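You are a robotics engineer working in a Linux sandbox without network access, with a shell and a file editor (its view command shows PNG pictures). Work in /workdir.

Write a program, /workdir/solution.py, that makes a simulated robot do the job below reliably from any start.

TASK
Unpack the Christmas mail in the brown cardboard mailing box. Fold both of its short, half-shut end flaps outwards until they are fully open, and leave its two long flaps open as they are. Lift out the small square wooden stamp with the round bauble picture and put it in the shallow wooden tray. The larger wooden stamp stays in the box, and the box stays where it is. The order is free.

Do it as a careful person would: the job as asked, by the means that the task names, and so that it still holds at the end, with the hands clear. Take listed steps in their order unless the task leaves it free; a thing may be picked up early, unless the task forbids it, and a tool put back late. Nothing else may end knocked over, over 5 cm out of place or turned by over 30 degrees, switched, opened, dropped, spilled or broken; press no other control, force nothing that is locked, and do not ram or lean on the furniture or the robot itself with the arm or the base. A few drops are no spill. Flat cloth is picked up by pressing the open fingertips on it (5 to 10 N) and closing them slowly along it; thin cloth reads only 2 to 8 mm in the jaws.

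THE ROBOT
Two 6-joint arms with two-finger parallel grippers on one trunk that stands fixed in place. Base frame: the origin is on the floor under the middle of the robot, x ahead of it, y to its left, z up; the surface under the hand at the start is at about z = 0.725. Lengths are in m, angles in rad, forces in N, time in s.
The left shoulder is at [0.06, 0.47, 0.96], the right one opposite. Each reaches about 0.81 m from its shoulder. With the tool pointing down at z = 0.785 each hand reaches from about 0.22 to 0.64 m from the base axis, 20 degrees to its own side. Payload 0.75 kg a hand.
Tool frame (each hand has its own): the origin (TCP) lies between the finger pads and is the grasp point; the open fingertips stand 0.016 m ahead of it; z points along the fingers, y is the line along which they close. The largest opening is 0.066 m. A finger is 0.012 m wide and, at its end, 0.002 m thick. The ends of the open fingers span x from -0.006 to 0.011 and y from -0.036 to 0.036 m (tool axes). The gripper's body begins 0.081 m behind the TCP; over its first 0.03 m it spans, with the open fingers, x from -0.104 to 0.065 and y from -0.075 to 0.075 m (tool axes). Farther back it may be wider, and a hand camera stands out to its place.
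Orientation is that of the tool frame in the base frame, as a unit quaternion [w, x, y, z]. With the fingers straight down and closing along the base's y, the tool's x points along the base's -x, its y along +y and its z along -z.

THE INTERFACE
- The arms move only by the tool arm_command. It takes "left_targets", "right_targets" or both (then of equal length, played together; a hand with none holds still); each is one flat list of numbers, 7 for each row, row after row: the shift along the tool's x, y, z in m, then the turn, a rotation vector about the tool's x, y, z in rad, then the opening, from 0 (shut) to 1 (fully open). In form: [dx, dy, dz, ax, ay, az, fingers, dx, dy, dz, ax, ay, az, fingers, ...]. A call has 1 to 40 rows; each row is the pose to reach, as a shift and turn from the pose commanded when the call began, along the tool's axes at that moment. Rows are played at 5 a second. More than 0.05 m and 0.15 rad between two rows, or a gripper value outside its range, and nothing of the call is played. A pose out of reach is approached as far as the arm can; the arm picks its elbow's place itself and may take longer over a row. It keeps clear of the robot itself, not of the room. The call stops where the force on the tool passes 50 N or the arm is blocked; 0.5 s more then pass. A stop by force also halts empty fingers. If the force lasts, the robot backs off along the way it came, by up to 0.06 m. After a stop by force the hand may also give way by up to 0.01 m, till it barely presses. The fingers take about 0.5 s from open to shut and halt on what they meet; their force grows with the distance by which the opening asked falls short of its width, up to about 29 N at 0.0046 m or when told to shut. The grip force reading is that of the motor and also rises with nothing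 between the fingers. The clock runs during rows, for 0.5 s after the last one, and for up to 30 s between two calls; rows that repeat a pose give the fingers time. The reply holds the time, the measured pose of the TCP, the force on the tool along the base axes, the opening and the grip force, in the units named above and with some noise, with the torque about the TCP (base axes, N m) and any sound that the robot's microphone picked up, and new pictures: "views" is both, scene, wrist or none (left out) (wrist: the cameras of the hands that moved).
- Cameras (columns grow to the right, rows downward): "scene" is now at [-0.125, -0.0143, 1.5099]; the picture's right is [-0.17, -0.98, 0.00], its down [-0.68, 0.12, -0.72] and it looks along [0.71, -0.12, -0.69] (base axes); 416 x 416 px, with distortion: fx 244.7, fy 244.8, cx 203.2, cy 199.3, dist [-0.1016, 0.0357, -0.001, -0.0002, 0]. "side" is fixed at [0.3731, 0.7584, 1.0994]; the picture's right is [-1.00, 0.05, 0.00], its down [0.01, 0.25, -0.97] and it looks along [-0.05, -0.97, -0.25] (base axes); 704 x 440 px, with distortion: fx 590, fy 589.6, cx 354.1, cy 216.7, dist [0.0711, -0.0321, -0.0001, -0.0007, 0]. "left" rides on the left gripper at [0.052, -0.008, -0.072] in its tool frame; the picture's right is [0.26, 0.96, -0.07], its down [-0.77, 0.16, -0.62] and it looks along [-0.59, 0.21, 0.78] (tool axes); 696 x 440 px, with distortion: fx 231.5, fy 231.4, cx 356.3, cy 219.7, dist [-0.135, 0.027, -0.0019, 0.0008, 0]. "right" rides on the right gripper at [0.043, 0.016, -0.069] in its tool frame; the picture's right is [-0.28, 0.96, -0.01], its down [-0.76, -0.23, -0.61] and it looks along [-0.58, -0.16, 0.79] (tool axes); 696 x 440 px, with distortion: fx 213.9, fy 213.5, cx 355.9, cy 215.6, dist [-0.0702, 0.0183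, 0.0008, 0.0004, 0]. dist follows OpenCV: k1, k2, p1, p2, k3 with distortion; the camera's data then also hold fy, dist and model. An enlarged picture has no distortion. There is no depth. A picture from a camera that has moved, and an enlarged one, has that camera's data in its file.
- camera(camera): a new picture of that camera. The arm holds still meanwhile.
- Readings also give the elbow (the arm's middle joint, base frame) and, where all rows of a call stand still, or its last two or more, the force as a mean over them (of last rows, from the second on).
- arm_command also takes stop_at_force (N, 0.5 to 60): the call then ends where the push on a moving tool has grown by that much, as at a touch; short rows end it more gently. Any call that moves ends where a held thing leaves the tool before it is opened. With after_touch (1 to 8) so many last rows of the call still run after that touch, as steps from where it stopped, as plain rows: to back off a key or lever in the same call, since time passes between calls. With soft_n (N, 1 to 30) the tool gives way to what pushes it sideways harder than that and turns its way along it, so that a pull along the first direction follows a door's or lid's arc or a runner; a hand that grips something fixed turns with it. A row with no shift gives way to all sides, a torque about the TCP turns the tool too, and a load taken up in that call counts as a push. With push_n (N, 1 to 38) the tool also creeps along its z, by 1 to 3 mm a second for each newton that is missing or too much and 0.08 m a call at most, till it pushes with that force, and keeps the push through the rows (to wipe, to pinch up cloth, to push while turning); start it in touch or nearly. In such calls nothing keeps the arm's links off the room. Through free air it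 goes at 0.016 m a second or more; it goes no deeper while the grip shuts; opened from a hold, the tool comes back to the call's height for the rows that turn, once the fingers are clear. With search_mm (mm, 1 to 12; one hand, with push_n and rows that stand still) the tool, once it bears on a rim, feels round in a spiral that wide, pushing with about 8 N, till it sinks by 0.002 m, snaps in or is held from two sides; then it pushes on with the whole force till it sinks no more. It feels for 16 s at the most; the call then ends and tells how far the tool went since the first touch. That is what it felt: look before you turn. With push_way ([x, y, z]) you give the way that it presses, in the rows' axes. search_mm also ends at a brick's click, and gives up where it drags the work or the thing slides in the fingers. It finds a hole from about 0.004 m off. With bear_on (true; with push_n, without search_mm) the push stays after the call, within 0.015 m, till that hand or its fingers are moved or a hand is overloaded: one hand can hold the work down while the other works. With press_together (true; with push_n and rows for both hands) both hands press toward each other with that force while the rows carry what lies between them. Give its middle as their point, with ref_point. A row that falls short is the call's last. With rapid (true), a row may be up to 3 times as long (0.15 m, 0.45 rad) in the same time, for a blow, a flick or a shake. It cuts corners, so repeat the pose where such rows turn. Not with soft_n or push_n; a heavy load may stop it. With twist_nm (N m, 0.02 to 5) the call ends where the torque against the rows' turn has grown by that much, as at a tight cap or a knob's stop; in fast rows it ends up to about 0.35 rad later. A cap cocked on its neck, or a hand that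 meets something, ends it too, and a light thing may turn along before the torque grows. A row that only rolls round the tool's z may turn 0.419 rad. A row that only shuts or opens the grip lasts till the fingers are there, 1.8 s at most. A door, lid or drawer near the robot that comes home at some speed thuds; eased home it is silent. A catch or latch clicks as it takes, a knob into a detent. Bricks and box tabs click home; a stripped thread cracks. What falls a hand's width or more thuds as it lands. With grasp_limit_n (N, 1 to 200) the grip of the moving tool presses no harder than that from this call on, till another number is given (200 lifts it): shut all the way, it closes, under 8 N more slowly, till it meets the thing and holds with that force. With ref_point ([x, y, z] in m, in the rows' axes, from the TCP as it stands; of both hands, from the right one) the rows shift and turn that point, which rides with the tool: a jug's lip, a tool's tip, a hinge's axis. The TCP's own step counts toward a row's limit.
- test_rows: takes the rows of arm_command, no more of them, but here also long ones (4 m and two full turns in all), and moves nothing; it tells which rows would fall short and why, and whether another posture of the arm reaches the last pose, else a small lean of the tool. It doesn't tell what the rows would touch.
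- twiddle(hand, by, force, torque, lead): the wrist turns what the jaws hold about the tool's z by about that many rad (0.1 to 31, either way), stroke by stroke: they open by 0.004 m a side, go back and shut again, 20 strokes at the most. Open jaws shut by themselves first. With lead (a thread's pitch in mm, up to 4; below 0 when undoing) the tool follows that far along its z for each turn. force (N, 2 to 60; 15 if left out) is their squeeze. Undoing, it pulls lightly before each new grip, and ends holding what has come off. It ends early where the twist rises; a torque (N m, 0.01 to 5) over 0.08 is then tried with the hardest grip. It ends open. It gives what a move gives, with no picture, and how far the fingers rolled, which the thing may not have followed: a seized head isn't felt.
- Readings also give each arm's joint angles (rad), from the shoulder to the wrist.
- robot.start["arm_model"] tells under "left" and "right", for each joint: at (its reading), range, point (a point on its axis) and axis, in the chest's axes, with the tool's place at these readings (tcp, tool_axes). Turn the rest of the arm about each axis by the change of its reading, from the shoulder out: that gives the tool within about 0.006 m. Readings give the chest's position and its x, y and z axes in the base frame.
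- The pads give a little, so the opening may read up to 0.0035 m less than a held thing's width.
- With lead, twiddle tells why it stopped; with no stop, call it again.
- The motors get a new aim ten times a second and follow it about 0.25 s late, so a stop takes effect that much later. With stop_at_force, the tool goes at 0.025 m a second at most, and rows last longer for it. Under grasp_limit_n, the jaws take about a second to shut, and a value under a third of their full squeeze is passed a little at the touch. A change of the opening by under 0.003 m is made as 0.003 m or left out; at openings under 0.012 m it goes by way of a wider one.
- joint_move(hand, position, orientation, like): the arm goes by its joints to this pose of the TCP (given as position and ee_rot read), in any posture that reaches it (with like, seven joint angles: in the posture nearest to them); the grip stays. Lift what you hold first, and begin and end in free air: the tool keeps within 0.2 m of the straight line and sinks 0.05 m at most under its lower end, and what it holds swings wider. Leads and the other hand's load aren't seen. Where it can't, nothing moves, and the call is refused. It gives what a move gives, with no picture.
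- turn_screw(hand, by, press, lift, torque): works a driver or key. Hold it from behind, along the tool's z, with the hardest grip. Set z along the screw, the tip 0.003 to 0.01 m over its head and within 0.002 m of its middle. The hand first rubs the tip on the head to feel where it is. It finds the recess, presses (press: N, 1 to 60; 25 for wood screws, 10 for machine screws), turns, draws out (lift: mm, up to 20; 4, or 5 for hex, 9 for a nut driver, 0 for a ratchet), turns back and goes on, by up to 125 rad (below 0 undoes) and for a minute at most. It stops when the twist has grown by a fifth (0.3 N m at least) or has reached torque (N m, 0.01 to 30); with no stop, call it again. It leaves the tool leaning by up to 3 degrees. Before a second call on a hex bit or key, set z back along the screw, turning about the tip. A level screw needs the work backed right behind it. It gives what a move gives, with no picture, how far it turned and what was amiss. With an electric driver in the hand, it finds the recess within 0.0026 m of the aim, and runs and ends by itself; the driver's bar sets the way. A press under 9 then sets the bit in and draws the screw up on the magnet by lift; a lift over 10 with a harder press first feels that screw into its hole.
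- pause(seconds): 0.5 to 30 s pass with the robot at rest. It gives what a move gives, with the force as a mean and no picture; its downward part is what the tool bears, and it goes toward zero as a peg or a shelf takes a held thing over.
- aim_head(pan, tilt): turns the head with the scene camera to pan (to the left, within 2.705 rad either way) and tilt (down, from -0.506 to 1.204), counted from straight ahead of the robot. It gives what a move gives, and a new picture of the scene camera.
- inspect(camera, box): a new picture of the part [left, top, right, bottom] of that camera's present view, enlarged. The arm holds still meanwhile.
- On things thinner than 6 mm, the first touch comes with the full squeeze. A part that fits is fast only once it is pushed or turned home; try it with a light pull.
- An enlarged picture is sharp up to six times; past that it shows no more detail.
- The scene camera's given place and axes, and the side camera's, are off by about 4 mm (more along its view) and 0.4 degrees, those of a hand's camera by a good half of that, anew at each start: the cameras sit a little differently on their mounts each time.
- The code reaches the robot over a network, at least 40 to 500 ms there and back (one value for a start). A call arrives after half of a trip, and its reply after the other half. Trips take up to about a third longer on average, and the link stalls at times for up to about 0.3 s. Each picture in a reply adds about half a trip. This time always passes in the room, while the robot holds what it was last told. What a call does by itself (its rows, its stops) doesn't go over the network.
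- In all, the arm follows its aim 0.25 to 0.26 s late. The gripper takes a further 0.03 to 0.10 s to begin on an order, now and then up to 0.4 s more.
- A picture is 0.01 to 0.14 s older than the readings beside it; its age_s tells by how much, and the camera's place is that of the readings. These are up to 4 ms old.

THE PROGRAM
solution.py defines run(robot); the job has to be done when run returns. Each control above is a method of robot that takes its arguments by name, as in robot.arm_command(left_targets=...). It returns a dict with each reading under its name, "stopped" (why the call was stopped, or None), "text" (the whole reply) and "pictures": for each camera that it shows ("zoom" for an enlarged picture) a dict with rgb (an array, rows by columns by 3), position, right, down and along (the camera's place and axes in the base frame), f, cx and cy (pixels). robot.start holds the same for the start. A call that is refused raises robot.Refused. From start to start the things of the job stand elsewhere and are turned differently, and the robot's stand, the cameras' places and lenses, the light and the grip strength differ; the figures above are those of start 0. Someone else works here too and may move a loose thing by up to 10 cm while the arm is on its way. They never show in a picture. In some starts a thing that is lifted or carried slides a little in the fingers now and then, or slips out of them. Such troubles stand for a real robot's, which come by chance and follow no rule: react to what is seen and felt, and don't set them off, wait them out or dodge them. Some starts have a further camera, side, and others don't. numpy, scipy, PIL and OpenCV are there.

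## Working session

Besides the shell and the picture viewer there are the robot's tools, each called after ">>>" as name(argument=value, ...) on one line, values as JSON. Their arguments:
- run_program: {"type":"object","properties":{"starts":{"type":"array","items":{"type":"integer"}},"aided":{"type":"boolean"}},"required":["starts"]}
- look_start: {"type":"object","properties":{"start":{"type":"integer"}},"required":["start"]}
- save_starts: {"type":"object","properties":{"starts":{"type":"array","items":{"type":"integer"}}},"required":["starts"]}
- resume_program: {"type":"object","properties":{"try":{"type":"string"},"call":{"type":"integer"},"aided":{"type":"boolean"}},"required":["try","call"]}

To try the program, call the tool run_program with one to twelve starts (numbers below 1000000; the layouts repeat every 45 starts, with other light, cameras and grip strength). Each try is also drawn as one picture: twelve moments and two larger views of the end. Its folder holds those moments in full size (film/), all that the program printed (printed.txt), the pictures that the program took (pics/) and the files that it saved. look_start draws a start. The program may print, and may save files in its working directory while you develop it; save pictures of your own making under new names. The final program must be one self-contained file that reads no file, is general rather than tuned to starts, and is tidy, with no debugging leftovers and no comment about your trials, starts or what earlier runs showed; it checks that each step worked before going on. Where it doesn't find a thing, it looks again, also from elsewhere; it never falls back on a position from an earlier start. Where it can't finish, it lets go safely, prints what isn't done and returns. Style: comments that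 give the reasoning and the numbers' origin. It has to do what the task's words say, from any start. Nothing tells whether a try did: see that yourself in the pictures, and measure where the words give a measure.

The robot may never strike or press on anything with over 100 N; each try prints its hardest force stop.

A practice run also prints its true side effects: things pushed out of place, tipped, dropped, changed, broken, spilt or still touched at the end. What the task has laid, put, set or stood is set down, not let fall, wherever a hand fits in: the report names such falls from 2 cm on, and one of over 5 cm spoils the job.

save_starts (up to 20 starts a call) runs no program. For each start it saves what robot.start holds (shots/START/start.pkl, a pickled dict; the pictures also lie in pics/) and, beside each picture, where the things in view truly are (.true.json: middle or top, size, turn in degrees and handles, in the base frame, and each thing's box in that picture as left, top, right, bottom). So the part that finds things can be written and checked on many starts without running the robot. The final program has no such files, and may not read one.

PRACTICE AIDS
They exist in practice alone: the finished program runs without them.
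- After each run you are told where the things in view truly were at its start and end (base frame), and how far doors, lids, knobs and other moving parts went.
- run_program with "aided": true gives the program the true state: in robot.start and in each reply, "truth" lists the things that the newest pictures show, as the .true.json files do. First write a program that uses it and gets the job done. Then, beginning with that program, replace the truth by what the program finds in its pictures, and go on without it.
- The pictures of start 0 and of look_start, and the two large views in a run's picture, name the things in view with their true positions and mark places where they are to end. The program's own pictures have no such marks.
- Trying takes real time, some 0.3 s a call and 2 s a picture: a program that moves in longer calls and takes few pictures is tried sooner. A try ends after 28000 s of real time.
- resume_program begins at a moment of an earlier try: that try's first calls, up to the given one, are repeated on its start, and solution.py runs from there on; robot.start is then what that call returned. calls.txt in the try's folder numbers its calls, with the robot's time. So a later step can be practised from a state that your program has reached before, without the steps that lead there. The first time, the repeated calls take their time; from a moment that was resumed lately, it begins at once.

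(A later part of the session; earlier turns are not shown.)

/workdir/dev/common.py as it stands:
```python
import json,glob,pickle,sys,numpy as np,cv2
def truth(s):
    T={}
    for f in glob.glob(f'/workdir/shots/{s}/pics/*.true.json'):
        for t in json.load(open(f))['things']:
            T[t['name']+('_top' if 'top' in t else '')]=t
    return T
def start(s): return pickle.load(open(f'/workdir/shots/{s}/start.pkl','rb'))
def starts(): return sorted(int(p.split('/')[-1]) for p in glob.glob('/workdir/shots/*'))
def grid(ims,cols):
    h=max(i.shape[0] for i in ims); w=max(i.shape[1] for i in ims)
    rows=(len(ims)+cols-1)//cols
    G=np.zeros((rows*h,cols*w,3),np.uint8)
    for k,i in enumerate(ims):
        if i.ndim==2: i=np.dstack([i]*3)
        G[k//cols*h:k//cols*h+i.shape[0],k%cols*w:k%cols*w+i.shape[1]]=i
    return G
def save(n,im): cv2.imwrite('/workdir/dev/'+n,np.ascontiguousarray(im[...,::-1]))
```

```bash
cd /workdir/dev && cat p2_arm.py p3_plan.py
```

```text
# ---------------------------------------------------------------------------------------------
# The arms
# ---------------------------------------------------------------------------------------------

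SPARE_REACH = 0.01  # kept for the corrections that a last look brings


class Arm:
    """A pose is (position, axes). It is a true one, as the head sees it, unless called read."""

    # Friction holds a joint till its aim is this far ahead, and the shoulder also sags. Both
    # are measured by moving to and fro; at the fingers the shoulder's part comes to 2 cm.
    PLAY = np.array([0.002, 0.017, 0.0045, 0.002, 0.0015, 0.002])
    SAG = np.array([0, 0.018, 0, 0, 0, 0])

    def __init__(self, robot, side):
        self.robot, self.side = robot, side
        model = robot.start["arm_model"][side]
        chain = np.array([*np.array(model["point"])[[1, 3, 5]], model["tcp"]])
        self.shoulder = chain[0] + robot.start["chest position"]
        self.upper, self.fore, self.hand = np.linalg.norm(np.diff(chain, axis=0), axis=1)
        self.wrist_range = np.array(model["range"])[4:, 1]
        self.play, self.lead = self.PLAY.copy(), self.SAG.copy()
        self.offset, self.gap = Offset(), OPENING
        self.white = white_of(robot.start["pictures"][side]["rgb"])
        self.note(robot.start)
        self.first_views = [View(robot.start["pictures"][side], self.white, self.read, Offset())]
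        self.mount = np.zeros(3)

    def note(self, reply):
        w, *xyz = reply[self.side + "_ee_rot"]
        self.read = np.array(reply[self.side + "_position"]), Rotation.from_quat([*xyz, w]).as_matrix()
        self.width, self.push_up = reply[self.side + "_grip_width"], reply[self.side + "_force"][2]

    @property
    def pose(self):
        return self.offset.true(*self.read)

    def joints(self, p, R):
        """Swing, shoulder, elbow and three wrist angles for a read pose, with the elbow up."""
        wrist = p - self.hand * R[:, 2] - self.shoulder
        far, a, b = np.linalg.norm(wrist), self.upper, self.fore
        elbow = np.arccos(np.clip((far ** 2 - a ** 2 - b ** 2) / (2 * a * b), -1, 1))
        shoulder = np.arccos(wrist[2] / far) - np.arctan2(b * np.sin(elbow), a + b * np.cos(elbow))
        swing = np.arctan2(wrist[1], wrist[0])
        W = (turn(Z * swing) @ turn(Y * (shoulder + elbow))).T @ R
        return np.array([swing, shoulder, elbow, np.arctan2(W[1, 2], W[0, 2]),
                         np.arccos(np.clip(W[2, 2], -1, 1)), np.arctan2(W[2, 1], -W[2, 0])])

    def forward(self, q):
        upper = turn(Z * q[0]) @ turn(Y * q[1])
        fore = upper @ turn(Y * q[2])
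        R = fore @ turn(Z * q[3]) @ turn(Y * q[4]) @ turn(Z * q[5])
        return self.shoulder + (self.upper * upper + self.fore * fore + self.hand * R)[:, 2], R

    def spare_reach(self, pose):
        """In metres, below 0 if out of reach; 0.1 rad to a stop of the wrist counts as 5 mm."""
        p, R = self.offset.read(*pose)
        far = np.linalg.norm(p - self.hand * R[:, 2] - self.shoulder)
        spare = self.upper + self.fore - 0.01 - far  # it stops 1 cm short of a straight arm
        if spare < 0:
            return spare
        wrist = self.joints(p, R)[3:]
        bend = wrist[1] - 0.1  # a straight wrist would spin round
        return min(spare, 0.05 * min(bend, *(self.wrist_range - 0.02 - np.abs(wrist))))

    def leaned(self, p, R, spare=SPARE_REACH, most=60, pivot=0.0):
        """The pose, leaned toward the shoulder as far as the reach demands. It keeps its height,
        and leans about a point that lies pivot metres under the TCP."""
        axis = unit(np.cross(p - self.shoulder, Z))
        poses = ((p + pivot * np.tan(lean) * np.cross(axis, Z), turn(axis * lean) @ R)
                 for lean in np.arange(0, most + 1, 2) * DEG)
        return next((pose for pose in poses if self.spare_reach(pose) > spare), (p, R))

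    def trace(self, start, poses, step):
        """Joint angles along straight lines. The hand turns as even joint moves would turn it,
        so it never takes the way through the wrist's stop."""
        p, R = self.offset.read(*start)
        path = [self.joints(p, R)]
        for pose in poses:
            pose = self.leaned(*pose, spare=0, most=6)  # the offset may be newer than the plan
            if self.spare_reach(pose) < 0:
                raise Trouble(f"a pose is out of the {self.side} arm's reach")
            goal, R = self.offset.read(*pose)
            q, change = path[-1], self.joints(goal, R) - path[-1]
            axes = [self.forward(q + share * change)[1] for share in np.linspace(0, 1, 9)]
            turning = 8 * max(np.linalg.norm(turn_of(a.T @ b)) for a, b in zip(axes, axes[1:]))
            # A radian counts as 27 cm, which keeps the longest rows under the limit of 0.15 rad.
            count = int(max(np.linalg.norm(goal - p), 0.27 * max(turning, *np.abs(change))) / step) + 1
            # The soft joints overshoot a sudden stop, so each line eases in and out.
            speeds = np.convolve(np.ones(count), np.ones(3 if count < 4 else 6))
            for share in np.cumsum(speeds) / speeds.sum():
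                path.append(self.joints(p + share * (goal - p), self.forward(q + share * change)[1]))
            p = goal
        return path

    def send(self, rows):
        reply = self.robot.arm_command(**{self.side + "_targets": np.ravel(rows).tolist()})
        self.note(reply)
        if reply["stopped"]:
            self.lead = self.SAG.copy()  # a stop brings the aim back to where the arm is
            kind = Slip if "left the tool" in reply["stopped"] else Trouble
            raise kind(f"the {self.side} arm {reply['stopped']}")

    def move(self, *poses, step=0.035):
        """Where a joint turns back, its play is taken up first, in rows of its own."""
        path = self.trace(self.pose, poses, step)
        aims = [path[0] + self.lead]
        for q, ahead in zip(path, path[1:]):
            # The factor takes up all play within 2 mm of way, and little of it for mere noise.
            lead = np.clip(self.lead + 12 * (ahead - q), -self.play, self.play)
            if np.abs(lead - self.lead).sum() > 0.008:
                aims += [q + (self.lead + lead) / 2, q + lead]
            aims.append(ahead + lead)
            self.lead = lead
        aims = [self.forward(aim - self.SAG) for aim in aims + aims[-1:]]  # one more to settle
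        for first in range(0, len(aims) - 1, 40):
            origin, axes = aims[first]
            self.send([[*(p - origin) @ axes, *turn_of(axes.T @ R), self.gap / OPENING]
                       for p, R in aims[first + 1:first + 41]])

    def settle(self, pose, within=0.002):
        """Go to a pose in free air and correct what is left, learning the shoulder's play."""
        for _ in range(4):
            before, way = self.lead[1], np.linalg.norm(self.pose[0] - pose[0])
            self.move(pose)
            short = (self.joints(*self.offset.read(*pose)) - self.joints(*self.read))[1]
            if way < 0.12:  # on longer ways the sag changes too
                turned = (self.lead[1] - before) / (2 * self.play[1])
                self.play[1] = np.clip(self.play[1] + 0.3 * turned * short, 0.01, 0.028)
                self.lead[1] = np.clip(self.lead[1] + 0.3 * abs(turned) * short, -self.play[1], self.play[1])
            if np.linalg.norm(self.pose[0] - pose[0]) < within:
                break

    def touch_down(self):
        """Lower the hand till what it holds stands. Stretched out, the arm is soft and then
        stays behind its aim; folded, it is stiff and the force rises. So both are added up."""
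        R, behind, short = self.pose[1], np.zeros(6), 0.0
        friction = np.clip(self.push_up, 3, 10)  # what the joints alone show on the way down
        for _ in range(8):
            aim = self.pose[0] - 0.008 * Z, R
            self.move(aim, step=0.004)
            behind += self.joints(*self.offset.read(*aim)) - self.joints(*self.read)
            short += self.pose[0][2] - aim[0][2]
            if 1000 * short + self.push_up - friction > 13:  # free air gives up to 9 mm and 2 N
                self.lead = self.lead + behind
                self.move(self.pose)  # takes the push off, so the hand won't drop as it opens
                return
        raise Trouble(f"the {self.side} hand found nothing to set the stamp on")

    @property
    def holds(self):
        return self.gap == 0 and self.width > 0.01

    def grip(self, *gaps):
        """Go through these openings, and wait at the last: the fingers may begin 0.5 s late."""
        gaps = np.minimum(gaps + 3 * gaps[-1:], OPENING)
        self.gap = gaps[-1]
        self.send([[0, 0, 0, 0, 0, 0, gap / OPENING] for gap in gaps])

    def release(self):
        if self.gap < OPENING:
            self.grip(OPENING)

    def view(self):
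        self.note(self.robot.pause(seconds=0.5))
        picture = self.robot.camera(camera=self.side)["pictures"][self.side]
        view = View(picture, self.white, self.read, self.offset)
        if len(self.first_views) < 4:  # enough for something bright to pass behind each finger
            self.first_views.append(view)
            self.mount = mount_error(self.first_views)
        view.eye += self.read[1] @ self.mount
        return view


# ---------------------------------------------------------------------------------------------
# Planning: of many ways to hold the hand, the plainest that is in reach and touches nothing else
# ---------------------------------------------------------------------------------------------

HAND = hand_points(OPENING)
PLATFORM = block([0, 0, 0.42], [0.36, 1.4, 0.84])  # the robot's own stand, as its head sees it
LEAST_ROOM, AMPLE_ROOM = 0.004, 0.02  # the hand's place is known to about 4 mm
STRAY = 0.012  # in the middle of a long way, the soft arm leaves its line by up to this much
FLAP_AIM = 121 * DEG  # a little farther out than the open long flaps
FLAP_GAP = CARD + 0.002  # the card is never squeezed, and can slide where the hand errs
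FLAP_LAG = 7 * DEG  # behind the fingers: that play and the pads' give, over the 25 mm they cover
HOVER = 0.035  # this far above its grasp, the fingertips clear the stamp by 2 cm
GRIP_DEPTH = 0.016  # of the fingertips under the stamp's top: two thirds of its thickness


@dataclass
class Hold:
    """How a hand lies on the stamp. All but yaw and lean are there only for reach or room."""
    yaw: float  # of the two sides that it takes
    lean: float  # about the line of closing, so the pads still lie flat
    shift: float = 0.0  # along those sides
    tilt: float = 0.0  # toward one finger
    skew: float = 0.0  # turned against the stamp, which the closing fingers then bring in line
    depth: float = GRIP_DEPTH

    def pose(self, place):
        level = turn(Z * (self.yaw + self.skew))
        R = level @ turn(X * self.tilt) @ turn(-Y * self.lean) @ DOWN
        return place + level[:, 0] * self.shift - Z * self.depth - R[:, 2] * TIP, R

    @property
    def cost(self):
        """In metres of room: a half turn is worth 6 mm, as are 23 degrees of lean or 9 of tilt."""
        return np.abs([self.yaw, self.lean, self.shift, self.tilt, self.skew,
                       self.depth - GRIP_DEPTH]) @ [0.002, 0.015, 0.6, 0.04, 0.03, 1]


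@dataclass
class Plan:
    arm: Arm
    way_in: list  # poses from above the box down to where the work begins
    work: list
    way_out: list
    score: float  # the room round the hand, less a cost for awkwardness
    hold: Hold = None
    closed: range = range(0)  # the poses of work at which the fingers are closed round a flap


def best_plan(options, make):
    """Options are (cost in metres of room, arguments for make). None if none of them works."""
    best = None
    for cost, *arguments in sorted(options, key=lambda option: option[0]):
        if best and best.score >= AMPLE_ROOM - cost:
            break
        plan = make(*arguments)
        if plan and (not best or plan.score - cost > best.score):
            best = replace(plan, score=plan.score - cost)
    return best


class Planner:
    def __init__(self, box, tray):
        self.box, self.tray = box, tray
        self.safe_z = box.top + 0.06  # for the TCP: fingers and a stamp hang 3 cm lower
        self.blocks = self.obstacles()

    def obstacles(self, without=None):
        return np.array([*self.box.blocks(without), *self.tray.blocks(), PLATFORM])

    def way_up(self, arm, pose, z=None):
        """Straight up, with a pose every 4 cm or so, since the hand may have to lean as it rises."""
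        p, R = pose
        rise = max((z or self.safe_z) - p[2], HOVER)
        rises = np.linspace(rise, HOVER, max(round(rise / 0.04), 1))[::-1]
        return [arm.leaned(p + Z * rise, R) for rise in rises]

    def way_with(self, stamp, arm, goal, low):
        """From the grasp to just above the goal. Over known ground it is no higher than need be,
        since a stamp that slips from a small height neither tumbles nor rolls off the table."""
        p, R = arm.pose
        points = np.vstack([HAND, (corners(stamp.body())[0] - p) @ R])
        lowest = max(p[2], goal[0][2]) + Stamp.THICK + AMPLE_ROOM if low else self.safe_z
        for z in [*np.arange(lowest, self.safe_z, 0.01), self.safe_z]:
            up, down = self.way_up(arm, (p, R), z), self.way_up(arm, goal, z)[::-1]
            across = [arm.offset.true(*arm.forward(q)) for q in arm.trace(up[-1], down[:1], 0.01)]
            rooms = [self.room(arm, [pose], self.blocks, points) for pose in across]
            if all(rooms > LEAST_ROOM + STRAY * np.sin(np.linspace(0, np.pi, len(rooms)))):
                break
        return up + down

    def plan(self, arm, work, blocks, **details):
        if any(arm.spare_reach(pose) < SPARE_REACH for pose in work):
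            return None
        room = self.room(arm, work, blocks)
        if room < LEAST_ROOM:
            return None
        way_in, way_out = self.way_up(arm, work[0])[::-1], self.way_up(arm, work[-1])
        if any(arm.spare_reach(pose) < SPARE_REACH for pose in way_in + way_out):
            return None
        room = min(room, self.room(arm, way_in + way_out * (len(work) > 1), blocks))
        return Plan(arm, way_in, work, way_out, room, **details) if room >= LEAST_ROOM else None

    @staticmethod
    def room(arm, poses, blocks, points=HAND):
        room = AMPLE_ROOM
        for p, R in poses:
            wrist = (p - arm.hand * R[:, 2])[None]  # a ball of 5 cm radius holds wrist and forearm
            room = min(room, distances(p + points @ R.T, blocks).min(),
                       distances(wrist, blocks)[0] - 0.05)
            if room < LEAST_ROOM:
                break
        return room

    def flap(self, arms, name):
        """One open finger lifts a low flap's edge till the hand has room to lie along the flap.
        The fingers then close round it and turn it about its hinge, as far as this arm reaches.

        A mere push would not do, since a stiff fold may hold better than the box's footing.
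        """
        box, out, now = self.box, Box.OUTWARD[name], getattr(self.box, name)
        hinge, length, _ = box.flap(name)
        blocks = self.obstacles(name)

        def along(angle):
            return Z * np.sin(angle) - out * np.cos(angle)

        def make(arm, slope, lifted, turned, lean, shift):
            def pose_at(tip, angle, gap):
                R = box.axes @ turn(X * out[1] * (np.pi / 2 - angle)) @ turn(-Y * lean) @ DOWN
                inner_finger = R @ [0.002, -out[1] * gap / 2, TIP]
                return box.place + box.axes @ (hinge + tip + X * shift) - inner_finger, R

            # The tip passes the edge at 18 mm and then reaches 18 mm under it, some four times
            # what the hand's place is off. To turn the flap, the fingers cover half of it.
            tips = [length * along(now) - 0.018 * (out + Z)]
            if lifted > now + 5 * DEG:
                tips += [length * along(angle) - 0.018 * along(max(angle, slope))
                         for angle in np.linspace(now, lifted, 3)]
            work = [pose_at(tip, slope, OPENING) for tip in tips]
            if slope >= lifted:
                for angle in np.linspace(slope, turned + FLAP_LAG, 2 + int((turned - slope) / 0.35)):
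                    tip = length * (0.75 * along(angle - FLAP_LAG) - 0.25 * along(angle))
                    work.append(pose_at(tip, angle, 0))
                work.append(pose_at(tip + 0.015 * along(angle), angle, 0))  # draws off along it
            return self.plan(arm, work, blocks, closed=range(len(tips), len(work) - 1))

        # An arm that can't reach steeply enough to close can still lift, with flatter fingers.
        stages = [(0.12 - 0.05 * lifted, slope * DEG, lifted, lifted)
                  for slope in (40, 25, 10) for lifted in (60 * DEG, 50 * DEG)]
        # Fingers that are steeper than the flap raise it as they close; past 20 degrees they
        # begin to shove the box. What one arm leaves short, the other takes over.
        for lead, short in itertools.product(np.arange(10, 51, 5) * DEG,
                                             np.array([0, 25, 35, 45, 55, 65]) * DEG):
            slope = np.clip(now + lead, 50 * DEG, FLAP_AIM + FLAP_LAG - short)
            cost = 0.01 * (slope - now) + 0.3 * max(slope - now - 20 * DEG, 0) ** 2
            stages.append((cost + 0.01 * (short > 0) + 0.035 * short, slope, 50 * DEG, FLAP_AIM - short))
        choices = itertools.product(arms, set(stages), np.arange(0, 41, 8) * DEG, np.arange(-2, 3) * 0.012)
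        return best_plan([(cost + 0.015 * lean + 0.15 * abs(shift), arm, *angles, lean, shift)
                          for arm, (cost, *angles), lean, shift in choices
                          if angles[-1] >= min(now + 15 * DEG, FLAP_AIM)], make)

    def grasp(self, arm, stamp, cramped=False):
        """A grasp by two opposite sides; in a cramped place, more awkward ones are tried too."""
        def both_ways(*steps):
            return np.array([0, *steps, *-np.array(steps)])

        def make(hold):
            return self.plan(arm, [hold.pose(stamp.place)], self.blocks, hold=hold)

        choices = [wrap(stamp.yaw + np.arange(4) * np.pi / 2),
                   both_ways(4, 8, 12, 20, 28, 36, 44) * DEG]
        if cramped:
            # A skewed stamp must still pass between fingers 16 mm wide, with 3 mm to each side.
            skews = [skew for skew in both_ways(12, 22) * DEG
                     if (stamp.side + 0.016 * abs(np.sin(skew))) / np.cos(skew) < OPENING - 0.006]
            choices += [both_ways(0.006, 0.012), both_ways(7, 14) * DEG, skews, (GRIP_DEPTH, 0.011)]
        else:
            choices += [both_ways(0.006), both_ways(6) * DEG]
        holds = itertools.starmap(Hold, itertools.product(*choices))
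        return best_plan([(hold.cost, hold) for hold in holds], make)

    def put_down(self, grasp, stamp, spots, taker=None):
        """Where to set the held stamp, of spots (cost, point); a taker must be able to grasp it."""
        def make(spot, yaw, slant):
            there = Stamp(*spot + Z * (Stamp.THICK + abs(slant) * stamp.side / 2), yaw, stamp.side)
            hold = replace(grasp.hold, yaw=yaw, lean=grasp.hold.lean + slant, tilt=0, skew=0)
            plan = self.plan(grasp.arm, [hold.pose(there.place)], self.blocks)
            if plan and taker:
                onward = self.grasp(taker, there)
                return onward and replace(plan, score=min(plan.score, onward.score + 0.005))
            return plan

        # In a tight place it may land on an edge: at 12 degrees its middle then sinks by 5 mm.
        choices = itertools.product(spots, np.arange(-180, 180, 30) * DEG, (-12 * DEG, 0, 12 * DEG))
        return best_plan([(cost + 0.001 * abs(by) + 0.04 * abs(slant), spot, grasp.hold.yaw + by, slant)
                          for (cost, spot), by, slant in choices], make)
```

```bash
cd /workdir/dev && cat p4_job.py; cat tail.py; cat x_pics.py; cat f3.py; cat e6.py; cat flaps.sh show.sh
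```

```text
# ---------------------------------------------------------------------------------------------
# The job
# ---------------------------------------------------------------------------------------------

FLAP_OPEN = 114 * DEG  # as far out as the wider of the two open long flaps
ROUNDS = 24  # three or four for the flaps, two carries and the last look; the rest are retries
VIEWPOINTS = (-0.04, 0), (0, 0), (-0.09, 0.02), (-0.04, -0.04)  # of a hand, from what it looks at
PANS = 0.0, 0.3, -0.3  # of the head; together they cover all that the arms can reach


class Job:
    def __init__(self, robot):
        self.robot = robot
        self.arms = Arm(robot, "left"), Arm(robot, "right")
        self.white = white_of(robot.start["pictures"]["scene"]["rgb"])
        self.calibration = {}
        self.box = self.tray = self.stamp = self.side = self.grasp = self.planner = None
        self.head = self.box_view = self.tray_view = self.table_view = None
        self.doubts, self.misses, self.set_down = set(), 0, False
        self.undone = ["the left flap", "the right flap", "the stamp"]

    def nearest(self, thing):
        return sorted(self.arms, key=lambda arm: np.linalg.norm(arm.shoulder - thing.place))

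    def other(self, arm):
        return self.arms[arm is self.arms[0]]

    @property
    def held(self):
        return any(arm.holds for arm in self.arms)

    @property
    def middle(self):
        """The part of the table where the two arms' reaches overlap."""
        return Thing(0.35, 0, self.box.z, 0)

    def doubt(self, worried, worry):
        """Break a step off, but not twice running: the head has by then looked, and knows best."""
        if worried and worry not in self.doubts:
            self.doubts.add(worry)
            raise Trouble(worry)
        self.doubts.discard(worry)

    def miss(self, text):
        """Break a step off since a look failed; the next one is taken from elsewhere."""
        self.misses += 1
        raise Trouble(text)

    # Moving about

    def travel(self, arm, pose):
        """Straight up out of whatever the hand is in, then across above the box."""
        if self.planner and arm.pose[0][2] < self.planner.safe_z - 0.02:
            arm.move(*self.planner.way_up(arm, arm.pose))
        if not arm.holds:
            arm.release()
        arm.move(pose)

    def park(self, arm):
        """Ahead of its own shoulder, high and a little outwards, a hand hides nothing."""
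        place = arm.shoulder * [1, 1.1, 1] + [0.26, 0, 0.14]
        if np.linalg.norm(arm.pose[0] - place) > 0.03:
            self.travel(arm, (place, DOWN))

    # Looking with the head

    def zoom(self, point, half):
        """An enlarged head picture that shows half metres to each side of a point."""
        reach = half / np.linalg.norm(point - self.head.eye) * self.head.focal[0]
        middle = np.clip(self.head.project(point), reach, np.array(self.head.brown.shape[::-1]) - reach)
        box = [int(v) for v in (*(middle - reach), *(middle + reach))]
        return View(self.robot.inspect(camera="scene", box=box)["pictures"]["zoom"], self.white)

    def close_up(self, thing):
        return self.zoom(thing.place + 0.03 * Z, 0.28)

    def search_table(self, pan):
        """Find box and tray anywhere on the part of the table that the head is turned to."""
        # Till a hand has measured it, the table is taken as a forearm under the starting hands.
        z = self.box.z if self.box else np.mean(
            [self.robot.start[arm.side + "_position"][2] for arm in self.arms]) - 0.27
        flaps = {"left": self.box.left, "right": self.box.right} if self.box else {}
        self.head = View(self.robot.aim_head(pan=float(pan), tilt=0.9)["pictures"]["scene"], self.white)
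        area = Thing(*turn(Z * pan) @ [0.5, 0, z], 0)
        view = self.zoom(area.place, 0.62)
        patches = brown_rectangles(view, area)
        box = find_box(view, patches, **flaps)
        tray = box and find_tray(view, patches, box)
        if tray and self.planner:  # they were moved, and keep the sizes already measured
            box, tray = (replace(old, x=new.x, y=new.y, yaw=new.yaw)
                         for old, new in ((self.box, box), (self.tray, tray)))
        return tray and self.confirm(box, tray)

    def confirm(self, box, tray):
        """Fit both in closer pictures, measure the flaps, and keep the result if it is good."""
        box, tray = replace(box), replace(tray)
        box_view, tray_view = self.close_up(box), self.close_up(tray)
        if not self.planner:
            fit_shape(box, box_view, NEAR)
            fit_shape(tray, tray_view, NEAR)
        for reaches in (NEAR, WIDE):
            fit_place(box, box_view, reaches, tray)
            # Right fits score 0.83 or more; a box that is some centimetres off, up to 0.7.
            if measure_flaps(box, box_view) > 0.75 and fit_place(tray, tray_view, reaches, box) > 0.7:
                self.box, self.tray, self.box_view, self.tray_view = box, tray, box_view, tray_view
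                return True
        return False

    def survey(self):
        """With the hands out of the way, see where box and tray now are and how the flaps stand."""
        for arm in self.arms:
            self.park(arm)
        known = self.planner and self.confirm(self.box, self.tray)
        if not known and not any(self.search_table(pan) for pan in np.roll(PANS, self.misses)):
            self.miss("the box and the tray were not both found")
        if not self.planner:
            self.measure_height()
        self.planner = Planner(self.box, self.tray)

    def check_unmoved(self, thing):
        """Someone may move it while the arm is on its way; the head sees enough past the arm."""
        other = self.tray if thing is self.box else self.box
        score = agreement(thing.blocks(), self.close_up(thing), other.blocks())
        self.doubt(score < 0.6, f"the {type(thing).__name__.lower()} may have been moved")

    def bare_between(self, start, goal):
        """Whether a strip as wide as the fingers holds nothing but the things of the job."""
        (x, y, _), (dx, dy, _) = (start + goal) / 2, goal - start
        middle = Thing(x, y, self.box.z, np.arctan2(dy, dx))
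        strip = plane(middle, np.hypot(dx, dy) / 2 + 0.005, 0.035, 0.005).reshape(-1, 3)
        view, known = self.table_view, np.array([*self.planner.blocks, *self.stamp.body()])
        strange = (np.isinf(first_hits(known, view.eye, strip))
                   & (distances(strip, known) > 0.02)  # nearer, the table lies in their shade
                   & (sample(view.bare, view.project(strip)) < 0.5))
        return strange.sum() < 16  # a thing of 2 by 2 cm

    # Looking with the hands

    def view_from_above(self, arm, point, z):
        """The hand camera sees past the fingers when the TCP stands a little short of the point.
        Where the hand has to lean, it leans about that point, which so stays in the picture."""
        x, y = point[:2] + VIEWPOINTS[self.misses % len(VIEWPOINTS)]
        self.travel(arm, arm.leaned(np.array([x, y, z]), DOWN, pivot=z - point[2]))
        return arm.view()

    def views_into_box(self, arm):
        along = 0.04 * self.box.axes[:, 1]
        return [self.view_from_above(arm, self.box.place + shift, self.box.top + 0.09)
                for shift in (along, -along)]

    def measure_height(self):
        """The head alone can't tell a near, small box from a far, large one; with a hand it can."""
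        arm, eye = self.nearest(self.box)[0], self.box_view.eye
        view = self.view_from_above(arm, self.box.place, arm.pose[0][2])
        results = []
        turns = [(0, 0), *itertools.product((-0.07, 0.07), (-0.05, 0.05))]  # 4 and 3 degrees
        for z, (ax, az) in itertools.product(self.box.z + np.arange(-4, 5) * 0.03, turns):
            box, view.offset = self.box.at_height(z, eye), Offset(ax=ax, az=az)
            score = fit([box], [self.box_view, view], [(box, "x y z length width height", 0.1),
                        *view.offset.unknown()], WIDE, self.tray.at_height(z, eye).blocks())
            results.append((score, box, view.offset))
        score, box, view.offset = best_of(results)
        if score < 0.72:  # right heights score about 0.8 or more, wrong ones under 0.7
            self.miss("the hand and the head don't agree on the box")
        self.box, arm.offset = box, view.offset
        views = [view] + self.views_into_box(arm)
        free = [(box, "x y z length width height", 0.02), (box, "yaw front back", 0.05),
                (box, "end_flap long_flap", 0.01), *arm.offset.unknown()]
        free += [entry for view in views for entry in view.own_offset.unknown(0.15)]
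        fit([box], [self.box_view] + views, free, NEAR, self.tray.at_height(box.z, eye).blocks())
        self.tray = self.tray.at_height(box.z, eye)
        self.calibration[arm] = arm.offset

    def calibrate(self, arm):
        """Find how the second hand lies, from how it sees the tray and the box."""
        between = (self.tray.place + self.box.place) / 2 - 0.08 * X
        views = [self.view_from_above(arm, point, self.planner.safe_z + 0.04)
                 for point in (self.tray.place - 0.04 * X, between)]
        results = []
        for z, ax, ay in itertools.product((-0.01, 0.01), (-0.04, 0.04), (-0.04, 0.04)):
            tray, offset = replace(self.tray), Offset(z=z, ax=ax, ay=ay)
            free = offset.unknown(2)
            for view in views:
                view.offset, view.own_offset = offset, Offset()
                free += view.own_offset.unknown(0.15)
            fit([self.box, tray], views, free, WIDE)
            # These views also tell the tray's height, which the head sees poorly.
            free += [(tray, "x y length width height", 0.005), (tray, "z", 0.002)]
            score = fit([self.box, tray], [self.tray_view] + views, free, NEAR)
            results.append((score, tray, offset))
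        score, tray, offset = best_of(results)
        if score < 0.58:  # right fits score 0.65 or more, most wrong ones up to 0.5
            self.miss(f"the {arm.side} hand doesn't see box and tray where they were")
        self.tray, arm.offset, self.calibration[arm] = tray, offset, offset

    def look(self, arm):
        """Correct the hand's offset for this posture. From so near, a flap's edge may pass for
        its hinge, so the fit is also begun a centimetre to each side."""
        view, mean = arm.view(), self.calibration[arm]
        results = [(0.6, mean)]  # a fit that scores less is a wrong one
        for aside, (share, reaches) in itertools.product((0, -0.01, 0.01), ((0.3, NEAR), (0.5, WIDE))):
            view.offset = replace(mean, y=mean.y + aside)
            score = fit([self.box, self.tray], [view], view.offset.unknown(share), reaches)
            results.append((score - 0.03 * bool(aside), view.offset))
        arm.offset = best_of(results)[1]

    def approach(self, plan):
        if plan.arm not in self.calibration:
            self.calibrate(plan.arm)
        self.travel(plan.arm, plan.way_in[0])
        self.check_unmoved(self.box)
        self.look(plan.arm)
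        if any(plan.arm.spare_reach(pose) < -0.005 for pose in plan.work):
            raise Trouble(f"the {plan.arm.side} hand lies otherwise than was planned for")

    # The flaps

    def open_flap(self, name):
        plan = self.planner.flap(self.arms, name)
        if not plan:
            raise Trouble(f"no hand gets at the {name} flap")
        arm = plan.arm
        self.approach(plan)
        arm.move(*plan.way_in[1:])
        arm.settle(plan.way_in[-1], 0.003)
        try:
            for number in range(len(plan.work)):  # a call for each, so that no error adds up
                for _ in range(4):
                    with contextlib.suppress(Slip):  # the loose card has only lost touch
                        self.flap_step(plan, number)
                        break
        finally:
            arm.release()
        arm.move(*plan.way_out)

    @staticmethod
    def flap_step(plan, number):
        arm, pose = plan.arm, plan.work[number]
        if number not in plan.closed:
            arm.release()
        if number in plan.closed[:1] and arm.width > FLAP_GAP + 0.003:
            arm.settle(pose, 0.003)
            # The last steps are the least that the gripper makes, so the box isn't jerked.
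            gaps = FLAP_GAP + 0.0032 * np.array([14, 10, 7, 5, 4, 3, 2, 1])
            arm.grip(*gaps[gaps < arm.width], FLAP_GAP)
        else:
            arm.move(pose, step=0.01)

    # The stamp

    @property
    def sides(self):
        """What the stamp's side may seem to be: it fits the fingers, which then measure it."""
        return (0.8 * self.side, 1.2 * self.side) if self.side else (0.032, 0.064)

    def place_stamp(self, stamp, views, spread):
        """Fit its height too, from two views or from its size. Returns the agreement."""
        stamp.side = self.side or stamp.side
        return fit_stamp(stamp, views, self.planner.blocks,
                         {"z": 0.005, "side": 0.0005 if self.side else spread})

    def stamp_in_box(self):
        """Look from above with a hand; it may lie on the larger stamp or beside it."""
        arm, box = self.nearest(self.box)[0], self.box
        views = self.views_into_box(arm)
        for view in views:
            view.offset = replace(self.calibration[arm])
            fit([box], [view], view.offset.unknown(0.15), NEAR, self.tray.blocks())
        floor, results = plane(box, box.width / 2, box.length / 2, 0.001) + CARD * Z, []
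        for layers, view, find in itertools.product((2, 1), views, (find_bauble, find_rubber)):
            stamp = find(view, floor + layers * Stamp.THICK * Z, box.blocks(), self.sides)
            if stamp:
                results.append((self.place_stamp(stamp, views, 0.005), stamp))
        return results and best_of(results)[1]

    def stamp_outside(self):
        """Look with the head on the table and in the tray: where it last was, then all round."""
        for step in itertools.product((0, -0.18, 0.18), (0, -0.18, 0.18), [0]):
            point = (self.stamp or self.box).place + step
            point[2] = self.box.z + Stamp.THICK + Tray.BOARD * self.tray.covers(point)
            view, grid = self.zoom(point, 0.14), plane(Thing(*point, 0), 0.12, 0.12, 0.001)
            for find in (find_bauble, find_rubber) if self.grasp else (find_bauble,):
                stamp = find(view, grid, self.planner.blocks, self.sides)
                if stamp and not self.box.covers(stamp.place):
                    return stamp
        return None

    def locate_stamp(self):
        looks = [self.stamp_in_box, self.stamp_outside]
        if self.stamp and not self.box.covers(self.stamp.place):
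            looks.reverse()
        stamp = looks[0]() or looks[1]()
        if not stamp:
            self.miss("the bauble stamp was not found")
        self.stamp = stamp

    def sight_stamp(self, view):
        """Place the stamp as this hand sees it, from close above."""
        old = self.stamp
        find = find_rubber if old.rubber_up else find_bauble
        new = find(view, plane(old, 0.05, 0.05, 0.001), self.planner.blocks, self.sides)
        if not new or np.linalg.norm(new.place - old.place) > 0.02:
            raise Trouble("the stamp is no longer where it was")
        self.stamp = replace(new, side=old.side)
        self.place_stamp(self.stamp, [view], 0.001)

    def pick(self, plan):
        arm, hold = plan.arm, plan.hold
        self.approach(plan)
        arm.move(*plan.way_in[1:])
        self.sight_stamp(arm.view())
        yaw = hold.yaw + wrap(self.stamp.yaw - hold.yaw, np.pi / 2)
        p, R = replace(hold, yaw=yaw).pose(self.stamp.place)
        arm.settle((p + (GRIP_DEPTH + 0.01) * Z, R))
        arm.move((p, R), step=0.008)
        if arm.pose[0][2] > p[2] + 0.003:
            arm.move((p, R), step=0.008)
        self.set_down = False
        arm.grip(0)
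        if not 0.8 < arm.width / self.stamp.side < 1.15 + abs(hold.skew):
            arm.release()
            raise Trouble("the fingers did not close on the stamp's sides")
        self.side = self.side or arm.width + 0.001  # the pads give by about that much
        self.grasp = plan

    def deliver(self, plan, check=True):
        arm, (p, R) = plan.arm, plan.work[0]
        arm.offset = self.calibration[arm]  # the mean over postures
        low = self.bare_between(arm.pose[0], p)
        arm.move(*self.planner.way_with(self.stamp, arm, (p, R), low))
        if check and self.tray.covers(p):
            self.check_unmoved(self.tray)
        arm.move((p + 0.016 * Z, R))
        arm.touch_down()
        too_high = arm.pose[0][2] > p[2] + 0.018  # by the thickness of another stamp
        self.doubt(too_high and check, "something may lie where the stamp was to go")
        arm.grip(arm.width + 0.016)
        self.stamp.x, self.stamp.y, _ = p
        self.set_down = True
        arm.move(*self.planner.way_up(arm, arm.pose))

    def plan_delivery(self, grasp):
        """Into the tray if this hand reaches it, else onto the table for the other hand."""
        spots = [(cost + 0.1 * np.linalg.norm(p - self.tray.place), p)
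                 for cost, p in tray_spots(self.tray_view, self.tray, self.stamp.side)]
        plan = self.planner.put_down(grasp, self.stamp, spots)
        if not plan:
            spots = table_spots(self.table_view, self.middle, self.stamp.side)
            spots = [(cost + 0.03 * abs(p[1]), p) for cost, p in spots]
            plan = self.planner.put_down(grasp, self.stamp, spots, self.other(grasp.arm))
        return plan

    def carry_stamp(self):
        grasps = [self.grasp] if self.held else (
            self.planner.grasp(arm, self.stamp, cramped)
            for cramped in (False, True) for arm in self.nearest(self.tray))
        for grasp in filter(None, grasps):
            delivery = self.plan_delivery(grasp)
            if delivery:
                break
        else:
            raise Trouble("no hand can take the stamp toward the tray")
        self.park(self.other(grasp.arm))
        try:
            if not self.held:
                self.pick(grasp)
            self.deliver(delivery)
        except Slip:
            self.stamp.x, self.stamp.y, _ = grasp.arm.pose[0]
            raise

    # The whole

    def advance(self):
        """Look at how things stand, and do the next thing that is still to do."""
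        self.survey()
        flaps = [name for name in ("left", "right") if getattr(self.box, name) < FLAP_OPEN]
        self.undone = [f"the {name} flap" for name in flaps] + ["the stamp"]
        if flaps and not self.held:
            self.open_flap(flaps[0])
            return
        self.table_view = self.close_up(self.middle)
        if not self.held:
            self.locate_stamp()
        if self.set_down and self.tray.covers(self.stamp.place, -0.02):
            self.undone.remove("the stamp")
        else:
            self.carry_stamp()

    def clear_hands(self):
        """A stamp that is still held goes back to where it was taken from."""
        if self.held:
            self.deliver(self.grasp, check=False)
        for arm in self.arms:
            self.park(arm)

    def attempt(self, step):
        """Whether the step went through. A fit that runs wild ends in a numerical error."""
        try:
            step()
        except (Trouble, self.robot.Refused, ValueError, cv2.error) as trouble:
            print("Broke off:", trouble)
            return False
        return True


def run(robot):
    job = Job(robot)
    for _ in range(ROUNDS):
        job.attempt(job.advance)
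        if not job.undone or job.misses > 2 * len(VIEWPOINTS):
            break
    if not any(job.attempt(job.clear_hands) for _ in range(3)):
        job.undone.append("clearing the hands")
    if job.undone:
        print("Not done:", ", ".join(job.undone))
    else:
        print("Done: both end flaps are open and the bauble stamp lies in the tray.")


# ---- practice logging ----
import pickle as _pk, time as _tm
np.set_printoptions(suppress=True,linewidth=200,precision=3)
_L=[]; _log=[]; _depth=[0]; _T={}
def _say(*a): _log.append('%3d '%len(_L)+'  '*_depth[0]+' '.join(str(x) for x in a))
def _f(x):
    if isinstance(x,Arm): return x.side
    if isinstance(x,Offset): return 'off(%.0f %.0f %.0f|%.1f %.1f %.1f)'%(x.x*1e3,x.y*1e3,x.z*1e3,x.ax/DEG,x.ay/DEG,x.az/DEG)
    if isinstance(x,Box): return 'box(%.3f %.3f %.3f y%.1f %.3f %.3f %.3f L%.0f R%.0f F%.0f B%.0f)'%(x.x,x.y,x.z,x.yaw/DEG,x.length,x.width,x.height,x.left/DEG,x.right/DEG,x.front/DEG,x.back/DEG)
    if isinstance(x,Tray): return 'tray(%.3f %.3f y%.1f %.3f %.3f %.3f)'%(x.x,x.y,x.yaw/DEG,x.length,x.width,x.height)
    if isinstance(x,Stamp): return '%s(%.3f %.3f %.3f y%.1f s%.4f)'%('Rubber' if x.rubber_up else 'Stamp',x.x,x.y,x.z,x.yaw/DEG,x.side)
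    if isinstance(x,Plan): return 'plan(%s %.4f %s z%s %s)'%(x.arm.side,x.score,x.work[0][0],x.work[0][1][:,2],np.array(list(vars(x.hold).values())) if x.hold else '')
    if isinstance(x,(float,np.floating)): return '%.3f'%x
    if isinstance(x,(str,bool,int,np.bool_)) or x is None: return str(x)
    if isinstance(x,np.ndarray) and x.size==3: return str(x)
    if isinstance(x,(tuple,list)) and len(x)<3: return '['+' '.join(_f(y) for y in x)+']'
    return '.'
def _wrap(owner,name,after=None,quiet=False):
    fn=owner[name] if isinstance(owner,dict) else getattr(owner,name)
    def w(*a,**k):
        if not quiet: _say('>',name,*[_f(x) for x in a])
        _depth[0]+=1; t=_tm.time()
        try: r=fn(*a,**k)
        except Exception as e:
            _depth[0]-=1; _say('!',name,repr(e)); raise
        _depth[0]-=1
        if r is not None or after or quiet: _say('<',name,_f(r),after(r,*a) if after else '','%.0fs'%(_tm.time()-t))
        return r
    if isinstance(owner,dict): owner[name]=w
    else: setattr(owner,name,w)
def _true(*names): return ' TRUE '+' '.join('%s %s %s %s %s'%(_T[n]['centre'],_T[n].get('foot_top_z',''),_T[n].get('size',''),[_T[n][k] for k in ('yaw','tilt','now') if k in _T[n]],'') for n in names if n in _T) if _T else ''
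def _bx(): return ' %s %s'%([_T['mailing box %s flap'%n]['now'] for n in ('left','right')],[_T['mailing box'][k] for k in ('centre','yaw','tilt')]) if _T else ''
def _ag(v,j): return 'box %.2f tray %.2f'%(agreement(j.box.blocks(),v,j.tray.blocks()),agreement(j.tray.blocks(),v,j.box.blocks()))
_after={'confirm':lambda r,j,*_:'' if not r else '%.2f %.2f '%(agreement(j.box.blocks(),j.box_view),agreement(j.tray.blocks(),j.tray_view,j.box.blocks()))+_f(j.box)+_f(j.tray)+(' TRUE %s %s %s'%([_T['mailing box %s flap'%n]['now'] for n in ('left','right')],_T['mailing box']['centre'],_T['mailing box']['yaw']) if _T else ''),
 'measure_height':lambda r,j:_f(j.box)+_f(j.arms[0].offset)+_true('mailing box'),'calibrate':lambda r,j,a:_f(a.offset),
 'look':lambda r,j,a,*_:_f(a.offset),'sight_stamp':lambda r,j,*_:_f(j.stamp)+_true('bauble stamp'),'locate_stamp':lambda r,j,*_:_f(j.stamp)+_true('bauble stamp')}
for _n,_v in list(vars(Job).items()):
    if callable(_v) and _n not in ('__init__','nearest','travel','park','zoom','close_up','miss','container_of','view_from_above','views_into_box','approach','other','doubt','place_stamp','attempt','flap_step'): _wrap(Job,_n,_after.get(_n),_n in ('look','confirm','sight_stamp'))
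_wrap(Planner,'flap',quiet=True); _wrap(Planner,'way_with',lambda r,s,*a:'top %.3f above table, safe %.3f'%(max(p[2] for p,_ in r)-s.box.z,s.safe_z-s.box.z),True)
_cu=Job.check_unmoved
def _cu2(j,t):
    global agreement
    a=agreement
    def b(*x): r=a(*x); _say('UNMOVED',type(t).__name__,'%.2f'%r,len(Edges(x[0],x[1],3,x[2]).strength)); return r
    agreement=b
    try: _cu(j,t)
    finally: agreement=a
Job.check_unmoved=_cu2
_wrap(Arm,'grip',lambda r,a,*g:'%s width %.4f at %s'%(a.side,a.width,a.pose[0]),True)
_wrap(Arm,'touch_down',lambda r,a:'%s'%a.pose[0])
_wrap(Arm,'move',lambda r,a,*p:'%s %s err %s'%(a.side,p[-1][0],np.round(1000*(a.pose[0]-p[-1][0])))+_bx(),True)
_wrap(globals(),'fit',lambda r,t,v,*_:_f(t[0])+str(len(v)),True)
class _Rec:
    def __init__(s,r): s._r=r; s.start=r.start; s.Refused=r.Refused
    def __getattr__(s,n):
        def call(**k):
            r=getattr(s._r,n)(**k); _L.append((n,k,r))
            for t in r.get('truth') or []: _T[t['name']+('_top' if 'top' in t else '')]=t
            if 'sound' in r.get('text','').lower() or 'heard' in r.get('text','').lower(): _say('SOUND',[l for l in r['text'].split('\n') if 'sound' in l.lower() or 'heard' in l.lower()])
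            return r
        return call
_run=run
def run(robot):
    try: _run(_Rec(robot))
    finally:
        open('log.txt','w').write('\n'.join(_log)+'\n')
        _pk.dump((robot.start,_L),open('rec.pkl','wb'))

_mv=Arm.move
def _m(s,*p,**k):
    _mv(s,*p,**k)
    if k.get('step',1)<0.02 and not s.holds: s.robot.camera(camera='scene')
Arm.move=_m
def _stop(s,*a): s.undone=[]
Job.carry_stamp=_stop; Job.locate_stamp=lambda s: setattr(s,'stamp',s.box)
from replay import *
import io,contextlib,re
_fit=fit
for d in sorted(glob.glob('/workdir/runs/'+sys.argv[2]))[int(sys.argv[1])::2]:
    st,R=pickle.load(open(d+'/rec.pkl','rb')); L=open(d+'/log.txt').read().split('\n'); VIEWS.clear()
    n0=[int(l.split()[0]) for l in L if '< measure_height' in l][0]
    j=replay(d.split('/')[-1],n0); f=lambda o:'%3.0f %3.0f %3.0f'%(o.x*1e3,o.y*1e3,o.z*1e3)
    print(d[-3:],'mount',np.round(j.arms[0].mount*1e3),'cal',f(j.calibration[j.arms[0]]),'z %.3f'%j.box.z,end=' | ')
    side=None
    for l in L:
        if not l: continue
        n=int(l.split()[0])
        if n<n0: continue
        if '< confirm True' in l: j.robot.i=n-2; j.robot.n=999; j.confirm(j.box,j.tray)
        if '< flap' in l or '> pick' in l: side='plan(left' in l
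        if '< look' in l and side:
            j.robot.i=n-2; j.robot.n=999; S=[]
            import replay as rp
            rp.fit=lambda *a,**k:(S.append(_fit(*a,**k)),S[-1])[1]
            j.look(j.arms[0]); rp.fit=_fit
            print(f(j.arms[0].offset),'(%.2f %.2f)'%(max(S[:2]),max(S[2:])),end=' | ',flush=True)
    print()
from replay import *
from replay import _draw
ims=[]
_l=Job.look
def l(s,arm):
    _l(s,arm); v=VIEWS[-1]; v.offset=arm.offset; print(arm.offset,s.box)
    im=_draw(v,s.box.blocks())
    for sd in (-1,1):
        p,R=v.true_tool(); u=v.project(p+R@[0.002,sd*0.033,TIP]); cv2.circle(im,tuple(np.int32(np.round(u))),2,(255,255,0),-1)
    ims.append(cv2.resize(im[:330],None,fx=1.7,fy=1.7))
Job.look=l
Play_get=Play.__getattr__
_i=Play.__init__
def init(s,d,n):
    _i(s,d,n); s.L=[c for c in s.L[:n] if not (c[0]=='camera' and c[1]['camera']=='scene')]; s.n=len(s.L)
Play.__init__=init
j=replay(sys.argv[1],int(sys.argv[2]))
save('v.png',grid(ims,1))
#!/bin/bash
grep "< move\|< grip\|< look\|< flap" /workdir/runs/$1/log.txt | sed 's/  */ /g; s/ None / /; s/ err \[[^]]*\]//; s/ [0-9]*s$//' | awk '{k=$0; sub(/^[^]]*\]/,"",k); if ($3!="move" || k!=last) print; if ($3=="move") last=k}' | cut -c1-120
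#!/bin/bash
# compact log of a try
grep -v "fit [0-9]\|> advance\|> survey\|> plan_delivery\|> carry_stamp\|> stamp_\|> locate\|! advance\|! carry" /workdir/runs/$1/log.txt | if [ -z "$2" ]; then grep -v "< move"; else awk -v a=$2 -v b=$3 '$1>=a && $1<=b'; fi | sed 's/  */ /g; s/ None / /' | cut -c1-190
```

```bash
cd /workdir/dev && cat replay.py; ls ../runs | tail -40; grep -n "< look\|< flap" ../runs/021_start231/log.txt
```

```text
"""Replays a recorded try against the present code; returns the job when call n is asked for."""
from common import *
import time
for f in ('p1_vision.py','p2_arm.py','p3_plan.py','p4_job.py','dbg.py'): exec(open('/workdir/dev/'+f).read())
np.set_printoptions(suppress=True,linewidth=200,precision=3)
class End(BaseException): pass
class Play:
    class Refused(Exception): pass
    def __init__(s,d,n):
        s.start,s.L=pickle.load(open(glob.glob(f'/workdir/runs/{d}')[-1]+'/rec.pkl','rb')); s.i=0; s.n=min(n,len(s.L))
    def __getattr__(s,name):
        def call(**k):
            if s.i>=s.n: raise End()
            if s.L[s.i][0]!=name:
                if name=='arm_command': return [r for n,_,r in s.L[:s.i] if 'left_position' in r][-1]
                while s.L[s.i][0]=='arm_command': s.i+=1
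                assert s.L[s.i][0]==name,(s.i,name,s.L[s.i][0])
            s.i+=1; return s.L[s.i-1][2]
        return call
VIEWS=[]; _vi=View.__init__
def _init(s,*a,**k): _vi(s,*a,**k); VIEWS.append(s)
View.__init__=_init
def replay(d,n):
    job=Job(Play(d,n))
    try:
        while job.undone:
            job.attempt(job.advance)
    except End: pass
    return job
017_start205
017_start206
017_start207
017_start208
017_start209
017_start210
017_start211
017_start212
018_start212
018_start213
018_start214
018_start215
018_start216
018_start217
018_start218
018_start219
018_start220
018_start221
018_start222
018_start223
019_start215
019_start224
019_start225
019_start226
019_start227
019_start228
019_start229
019_start230
020_start231
020_start232
020_start233
020_start234
020_start235
020_start236
020_start237
020_start238
020_start239
020_start240
021_start231
021_start240
71: 15     < flap plan(left 0.0153 [0.492 0.198 0.805] z[ 0.083  0.637 -0.766] )  0s
77: 19     < look None off(1 15 3|0.2 3.6 1.2) 2s
104: 49     < flap plan(left 0.0183 [0.512 0.267 0.792] z[-0.072 -0.455 -0.888] )  0s
110: 53     < look None off(2 25 8|-2.5 2.3 -0.5) 2s
```

```bash
cd /workdir/dev && sed -n 335,400p p1_vision.py
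```

```text
        bent = [x * gain + 2 * p1 * x * y + p2 * (r2 + 2 * x * x),
                y * gain + 2 * p2 * x * y + p1 * (r2 + 2 * y * y)]
        return np.stack(bent, -1) * self.focal + self.centre


class Edges:
    """Points along the visible outlines of blocks, each matched to an edge in a picture."""

    def __init__(self, blocks, view, reach, others=(), gap=0.007):
        self.view = view
        eye, axes = view.pose()
        self.index, self.local, along = self.outlines(blocks, eye, gap)
        points = self.points(blocks)
        out = unit(np.cross(points - eye, along))
        out *= np.sign(np.sum(out * (points - blocks[self.index, 0]), 1))[:, None]

        # An edge shows where the ray that just misses it goes on for 5 mm or more.
        solids = np.array([*blocks, *others, *view.fingers()])
        far = np.linalg.norm(points - eye, axis=1)
        beyond = (first_hits(solids, eye, points + 0.0003 * out) - 1) * far
        pixels = view.project(points)
        normal = unit(view.project(points + 0.001 * along) - pixels)[:, ::-1] * [1, -1]
        outward = view.project(points + 0.001 * out) - pixels
        # Misses count in pixels, or close up in tenths of gap: the model is no truer than that.
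        per_mm = np.sum(normal * outward, 1)
        normal *= np.copysign(np.clip(100 * gap * np.abs(per_mm), 1, 3), per_mm)[:, None]
        keep = ((beyond > 0.005) & ((points - eye) @ axes[:, 2] > 0.45 * far)
                & (sample(view.clear, pixels) > 0))
        shift, strength = self.search(pixels, normal, np.isinf(beyond), reach)
        self.index, self.local, self.normal = self.index[keep], self.local[keep], normal[keep]
        self.found, self.strength = (pixels + shift[:, None] * normal)[keep], strength[keep]

    @staticmethod
    def outlines(blocks, eye, gap):
        """Points on the edges between a face that looks at the eye and one that does not."""
        index, local, along = [], [], []
        for number, part in enumerate(blocks):
            seen_from = np.linalg.solve(part[1:].T, eye - part[0])
            for k, a, b in itertools.product(range(3), (-1, 1), (-1, 1)):
                i, j = (k + 1) % 3, (k + 2) % 3
                count = int(2 * np.linalg.norm(part[1 + k]) / gap)
                if count >= 2 and (seen_from[i] * a > 1) != (seen_from[j] * b > 1):
                    line = np.zeros((count, 3))
                    line[:, i], line[:, j] = a, b
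                    line[:, k] = (2 * np.arange(count) + 1) / count - 1
                    local.append(line)
                    index += [number] * count
                    along += [part[1 + k]] * count
        return np.array(index), np.vstack(local), unit(np.array(along))

    def search(self, pixels, normal, against_table, reach):
        """The best edge within reach pixels along each normal: its shift and strength (0-1)."""
        steps = np.arange(-reach - 1, reach + 1.01, 0.5)
        sideways = np.array([-2, 0, 2])[:, None] * (normal[:, ::-1] * [1, -1])[:, None, None]
        grid = (pixels[:, None] + steps[:, None] * normal[:, None])[:, :, None] + sideways
        profile, clear = sample(self.view.tone, grid).mean(2), sample(self.view.clear, grid).min(2)
        slope = profile[:, 2:] - profile[:, :-2]
        # Against the table, blue rises and the inner side is brown, which rules out shadows.
        # Other edges may go either way.
        inside = sample(self.view.warmth, grid[:, 1:-1, 1] - 2.5 * normal[:, None])
        size = np.where(against_table[:, None],
                        1.5 * np.maximum(slope[..., 2], 0) * np.clip(inside / 0.15, 0, 1) ** 2,
                        np.linalg.norm(slope, axis=2))
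        before, at, after, steps = size[:, :-2], size[:, 1:-1], size[:, 2:], steps[2:-2]
        peak = (at >= before) & (at > after) & (clear[:, :-4] * clear[:, 4:] > 0)
        best = np.arange(len(pixels)), (at * peak * np.exp(-(steps / reach) ** 2)).argmax(1)
```

```bash
cd /workdir/dev && python3 e6.py 021_start231 55
```

```text
Offset(x=-0.0025127155453078405, y=0.012799873001932003, z=-0.0012390687472067386, ax=0.0067769428064737855, ay=0.06621566608195824, az=0.02094633624499985) Box(x=0.47756833605870647, y=0.09801051076931776, z=0.7035208767684571, yaw=-0.12954647212445045, length=0.2946683207145125, width=0.1121386523546487, height=0.06475895516643954, left=0.518221090782035, right=0.5423234624455006, front=2.029685837558256, back=1.7162610142275863, end_flap=0.4242820425880999, long_flap=0.46502906804629907)
Offset(x=-0.0015481318220291894, y=0.0003388073246639819, z=0.00565160560891553, ax=-0.028767455562262935, ay=0.04938768536613287, az=-0.004728942805357067) Box(x=0.48293795660938627, y=0.09136249093728535, z=0.7035208767684571, yaw=-0.15702859348484782, length=0.2946683207145125, width=0.1121386523546487, height=0.06475895516643954, left=1.8715842028344432, right=0.5312820492016717, front=2.029685837558256, back=1.7162610142275863, end_flap=0.4242820425880999, long_flap=0.46502906804629907)
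```

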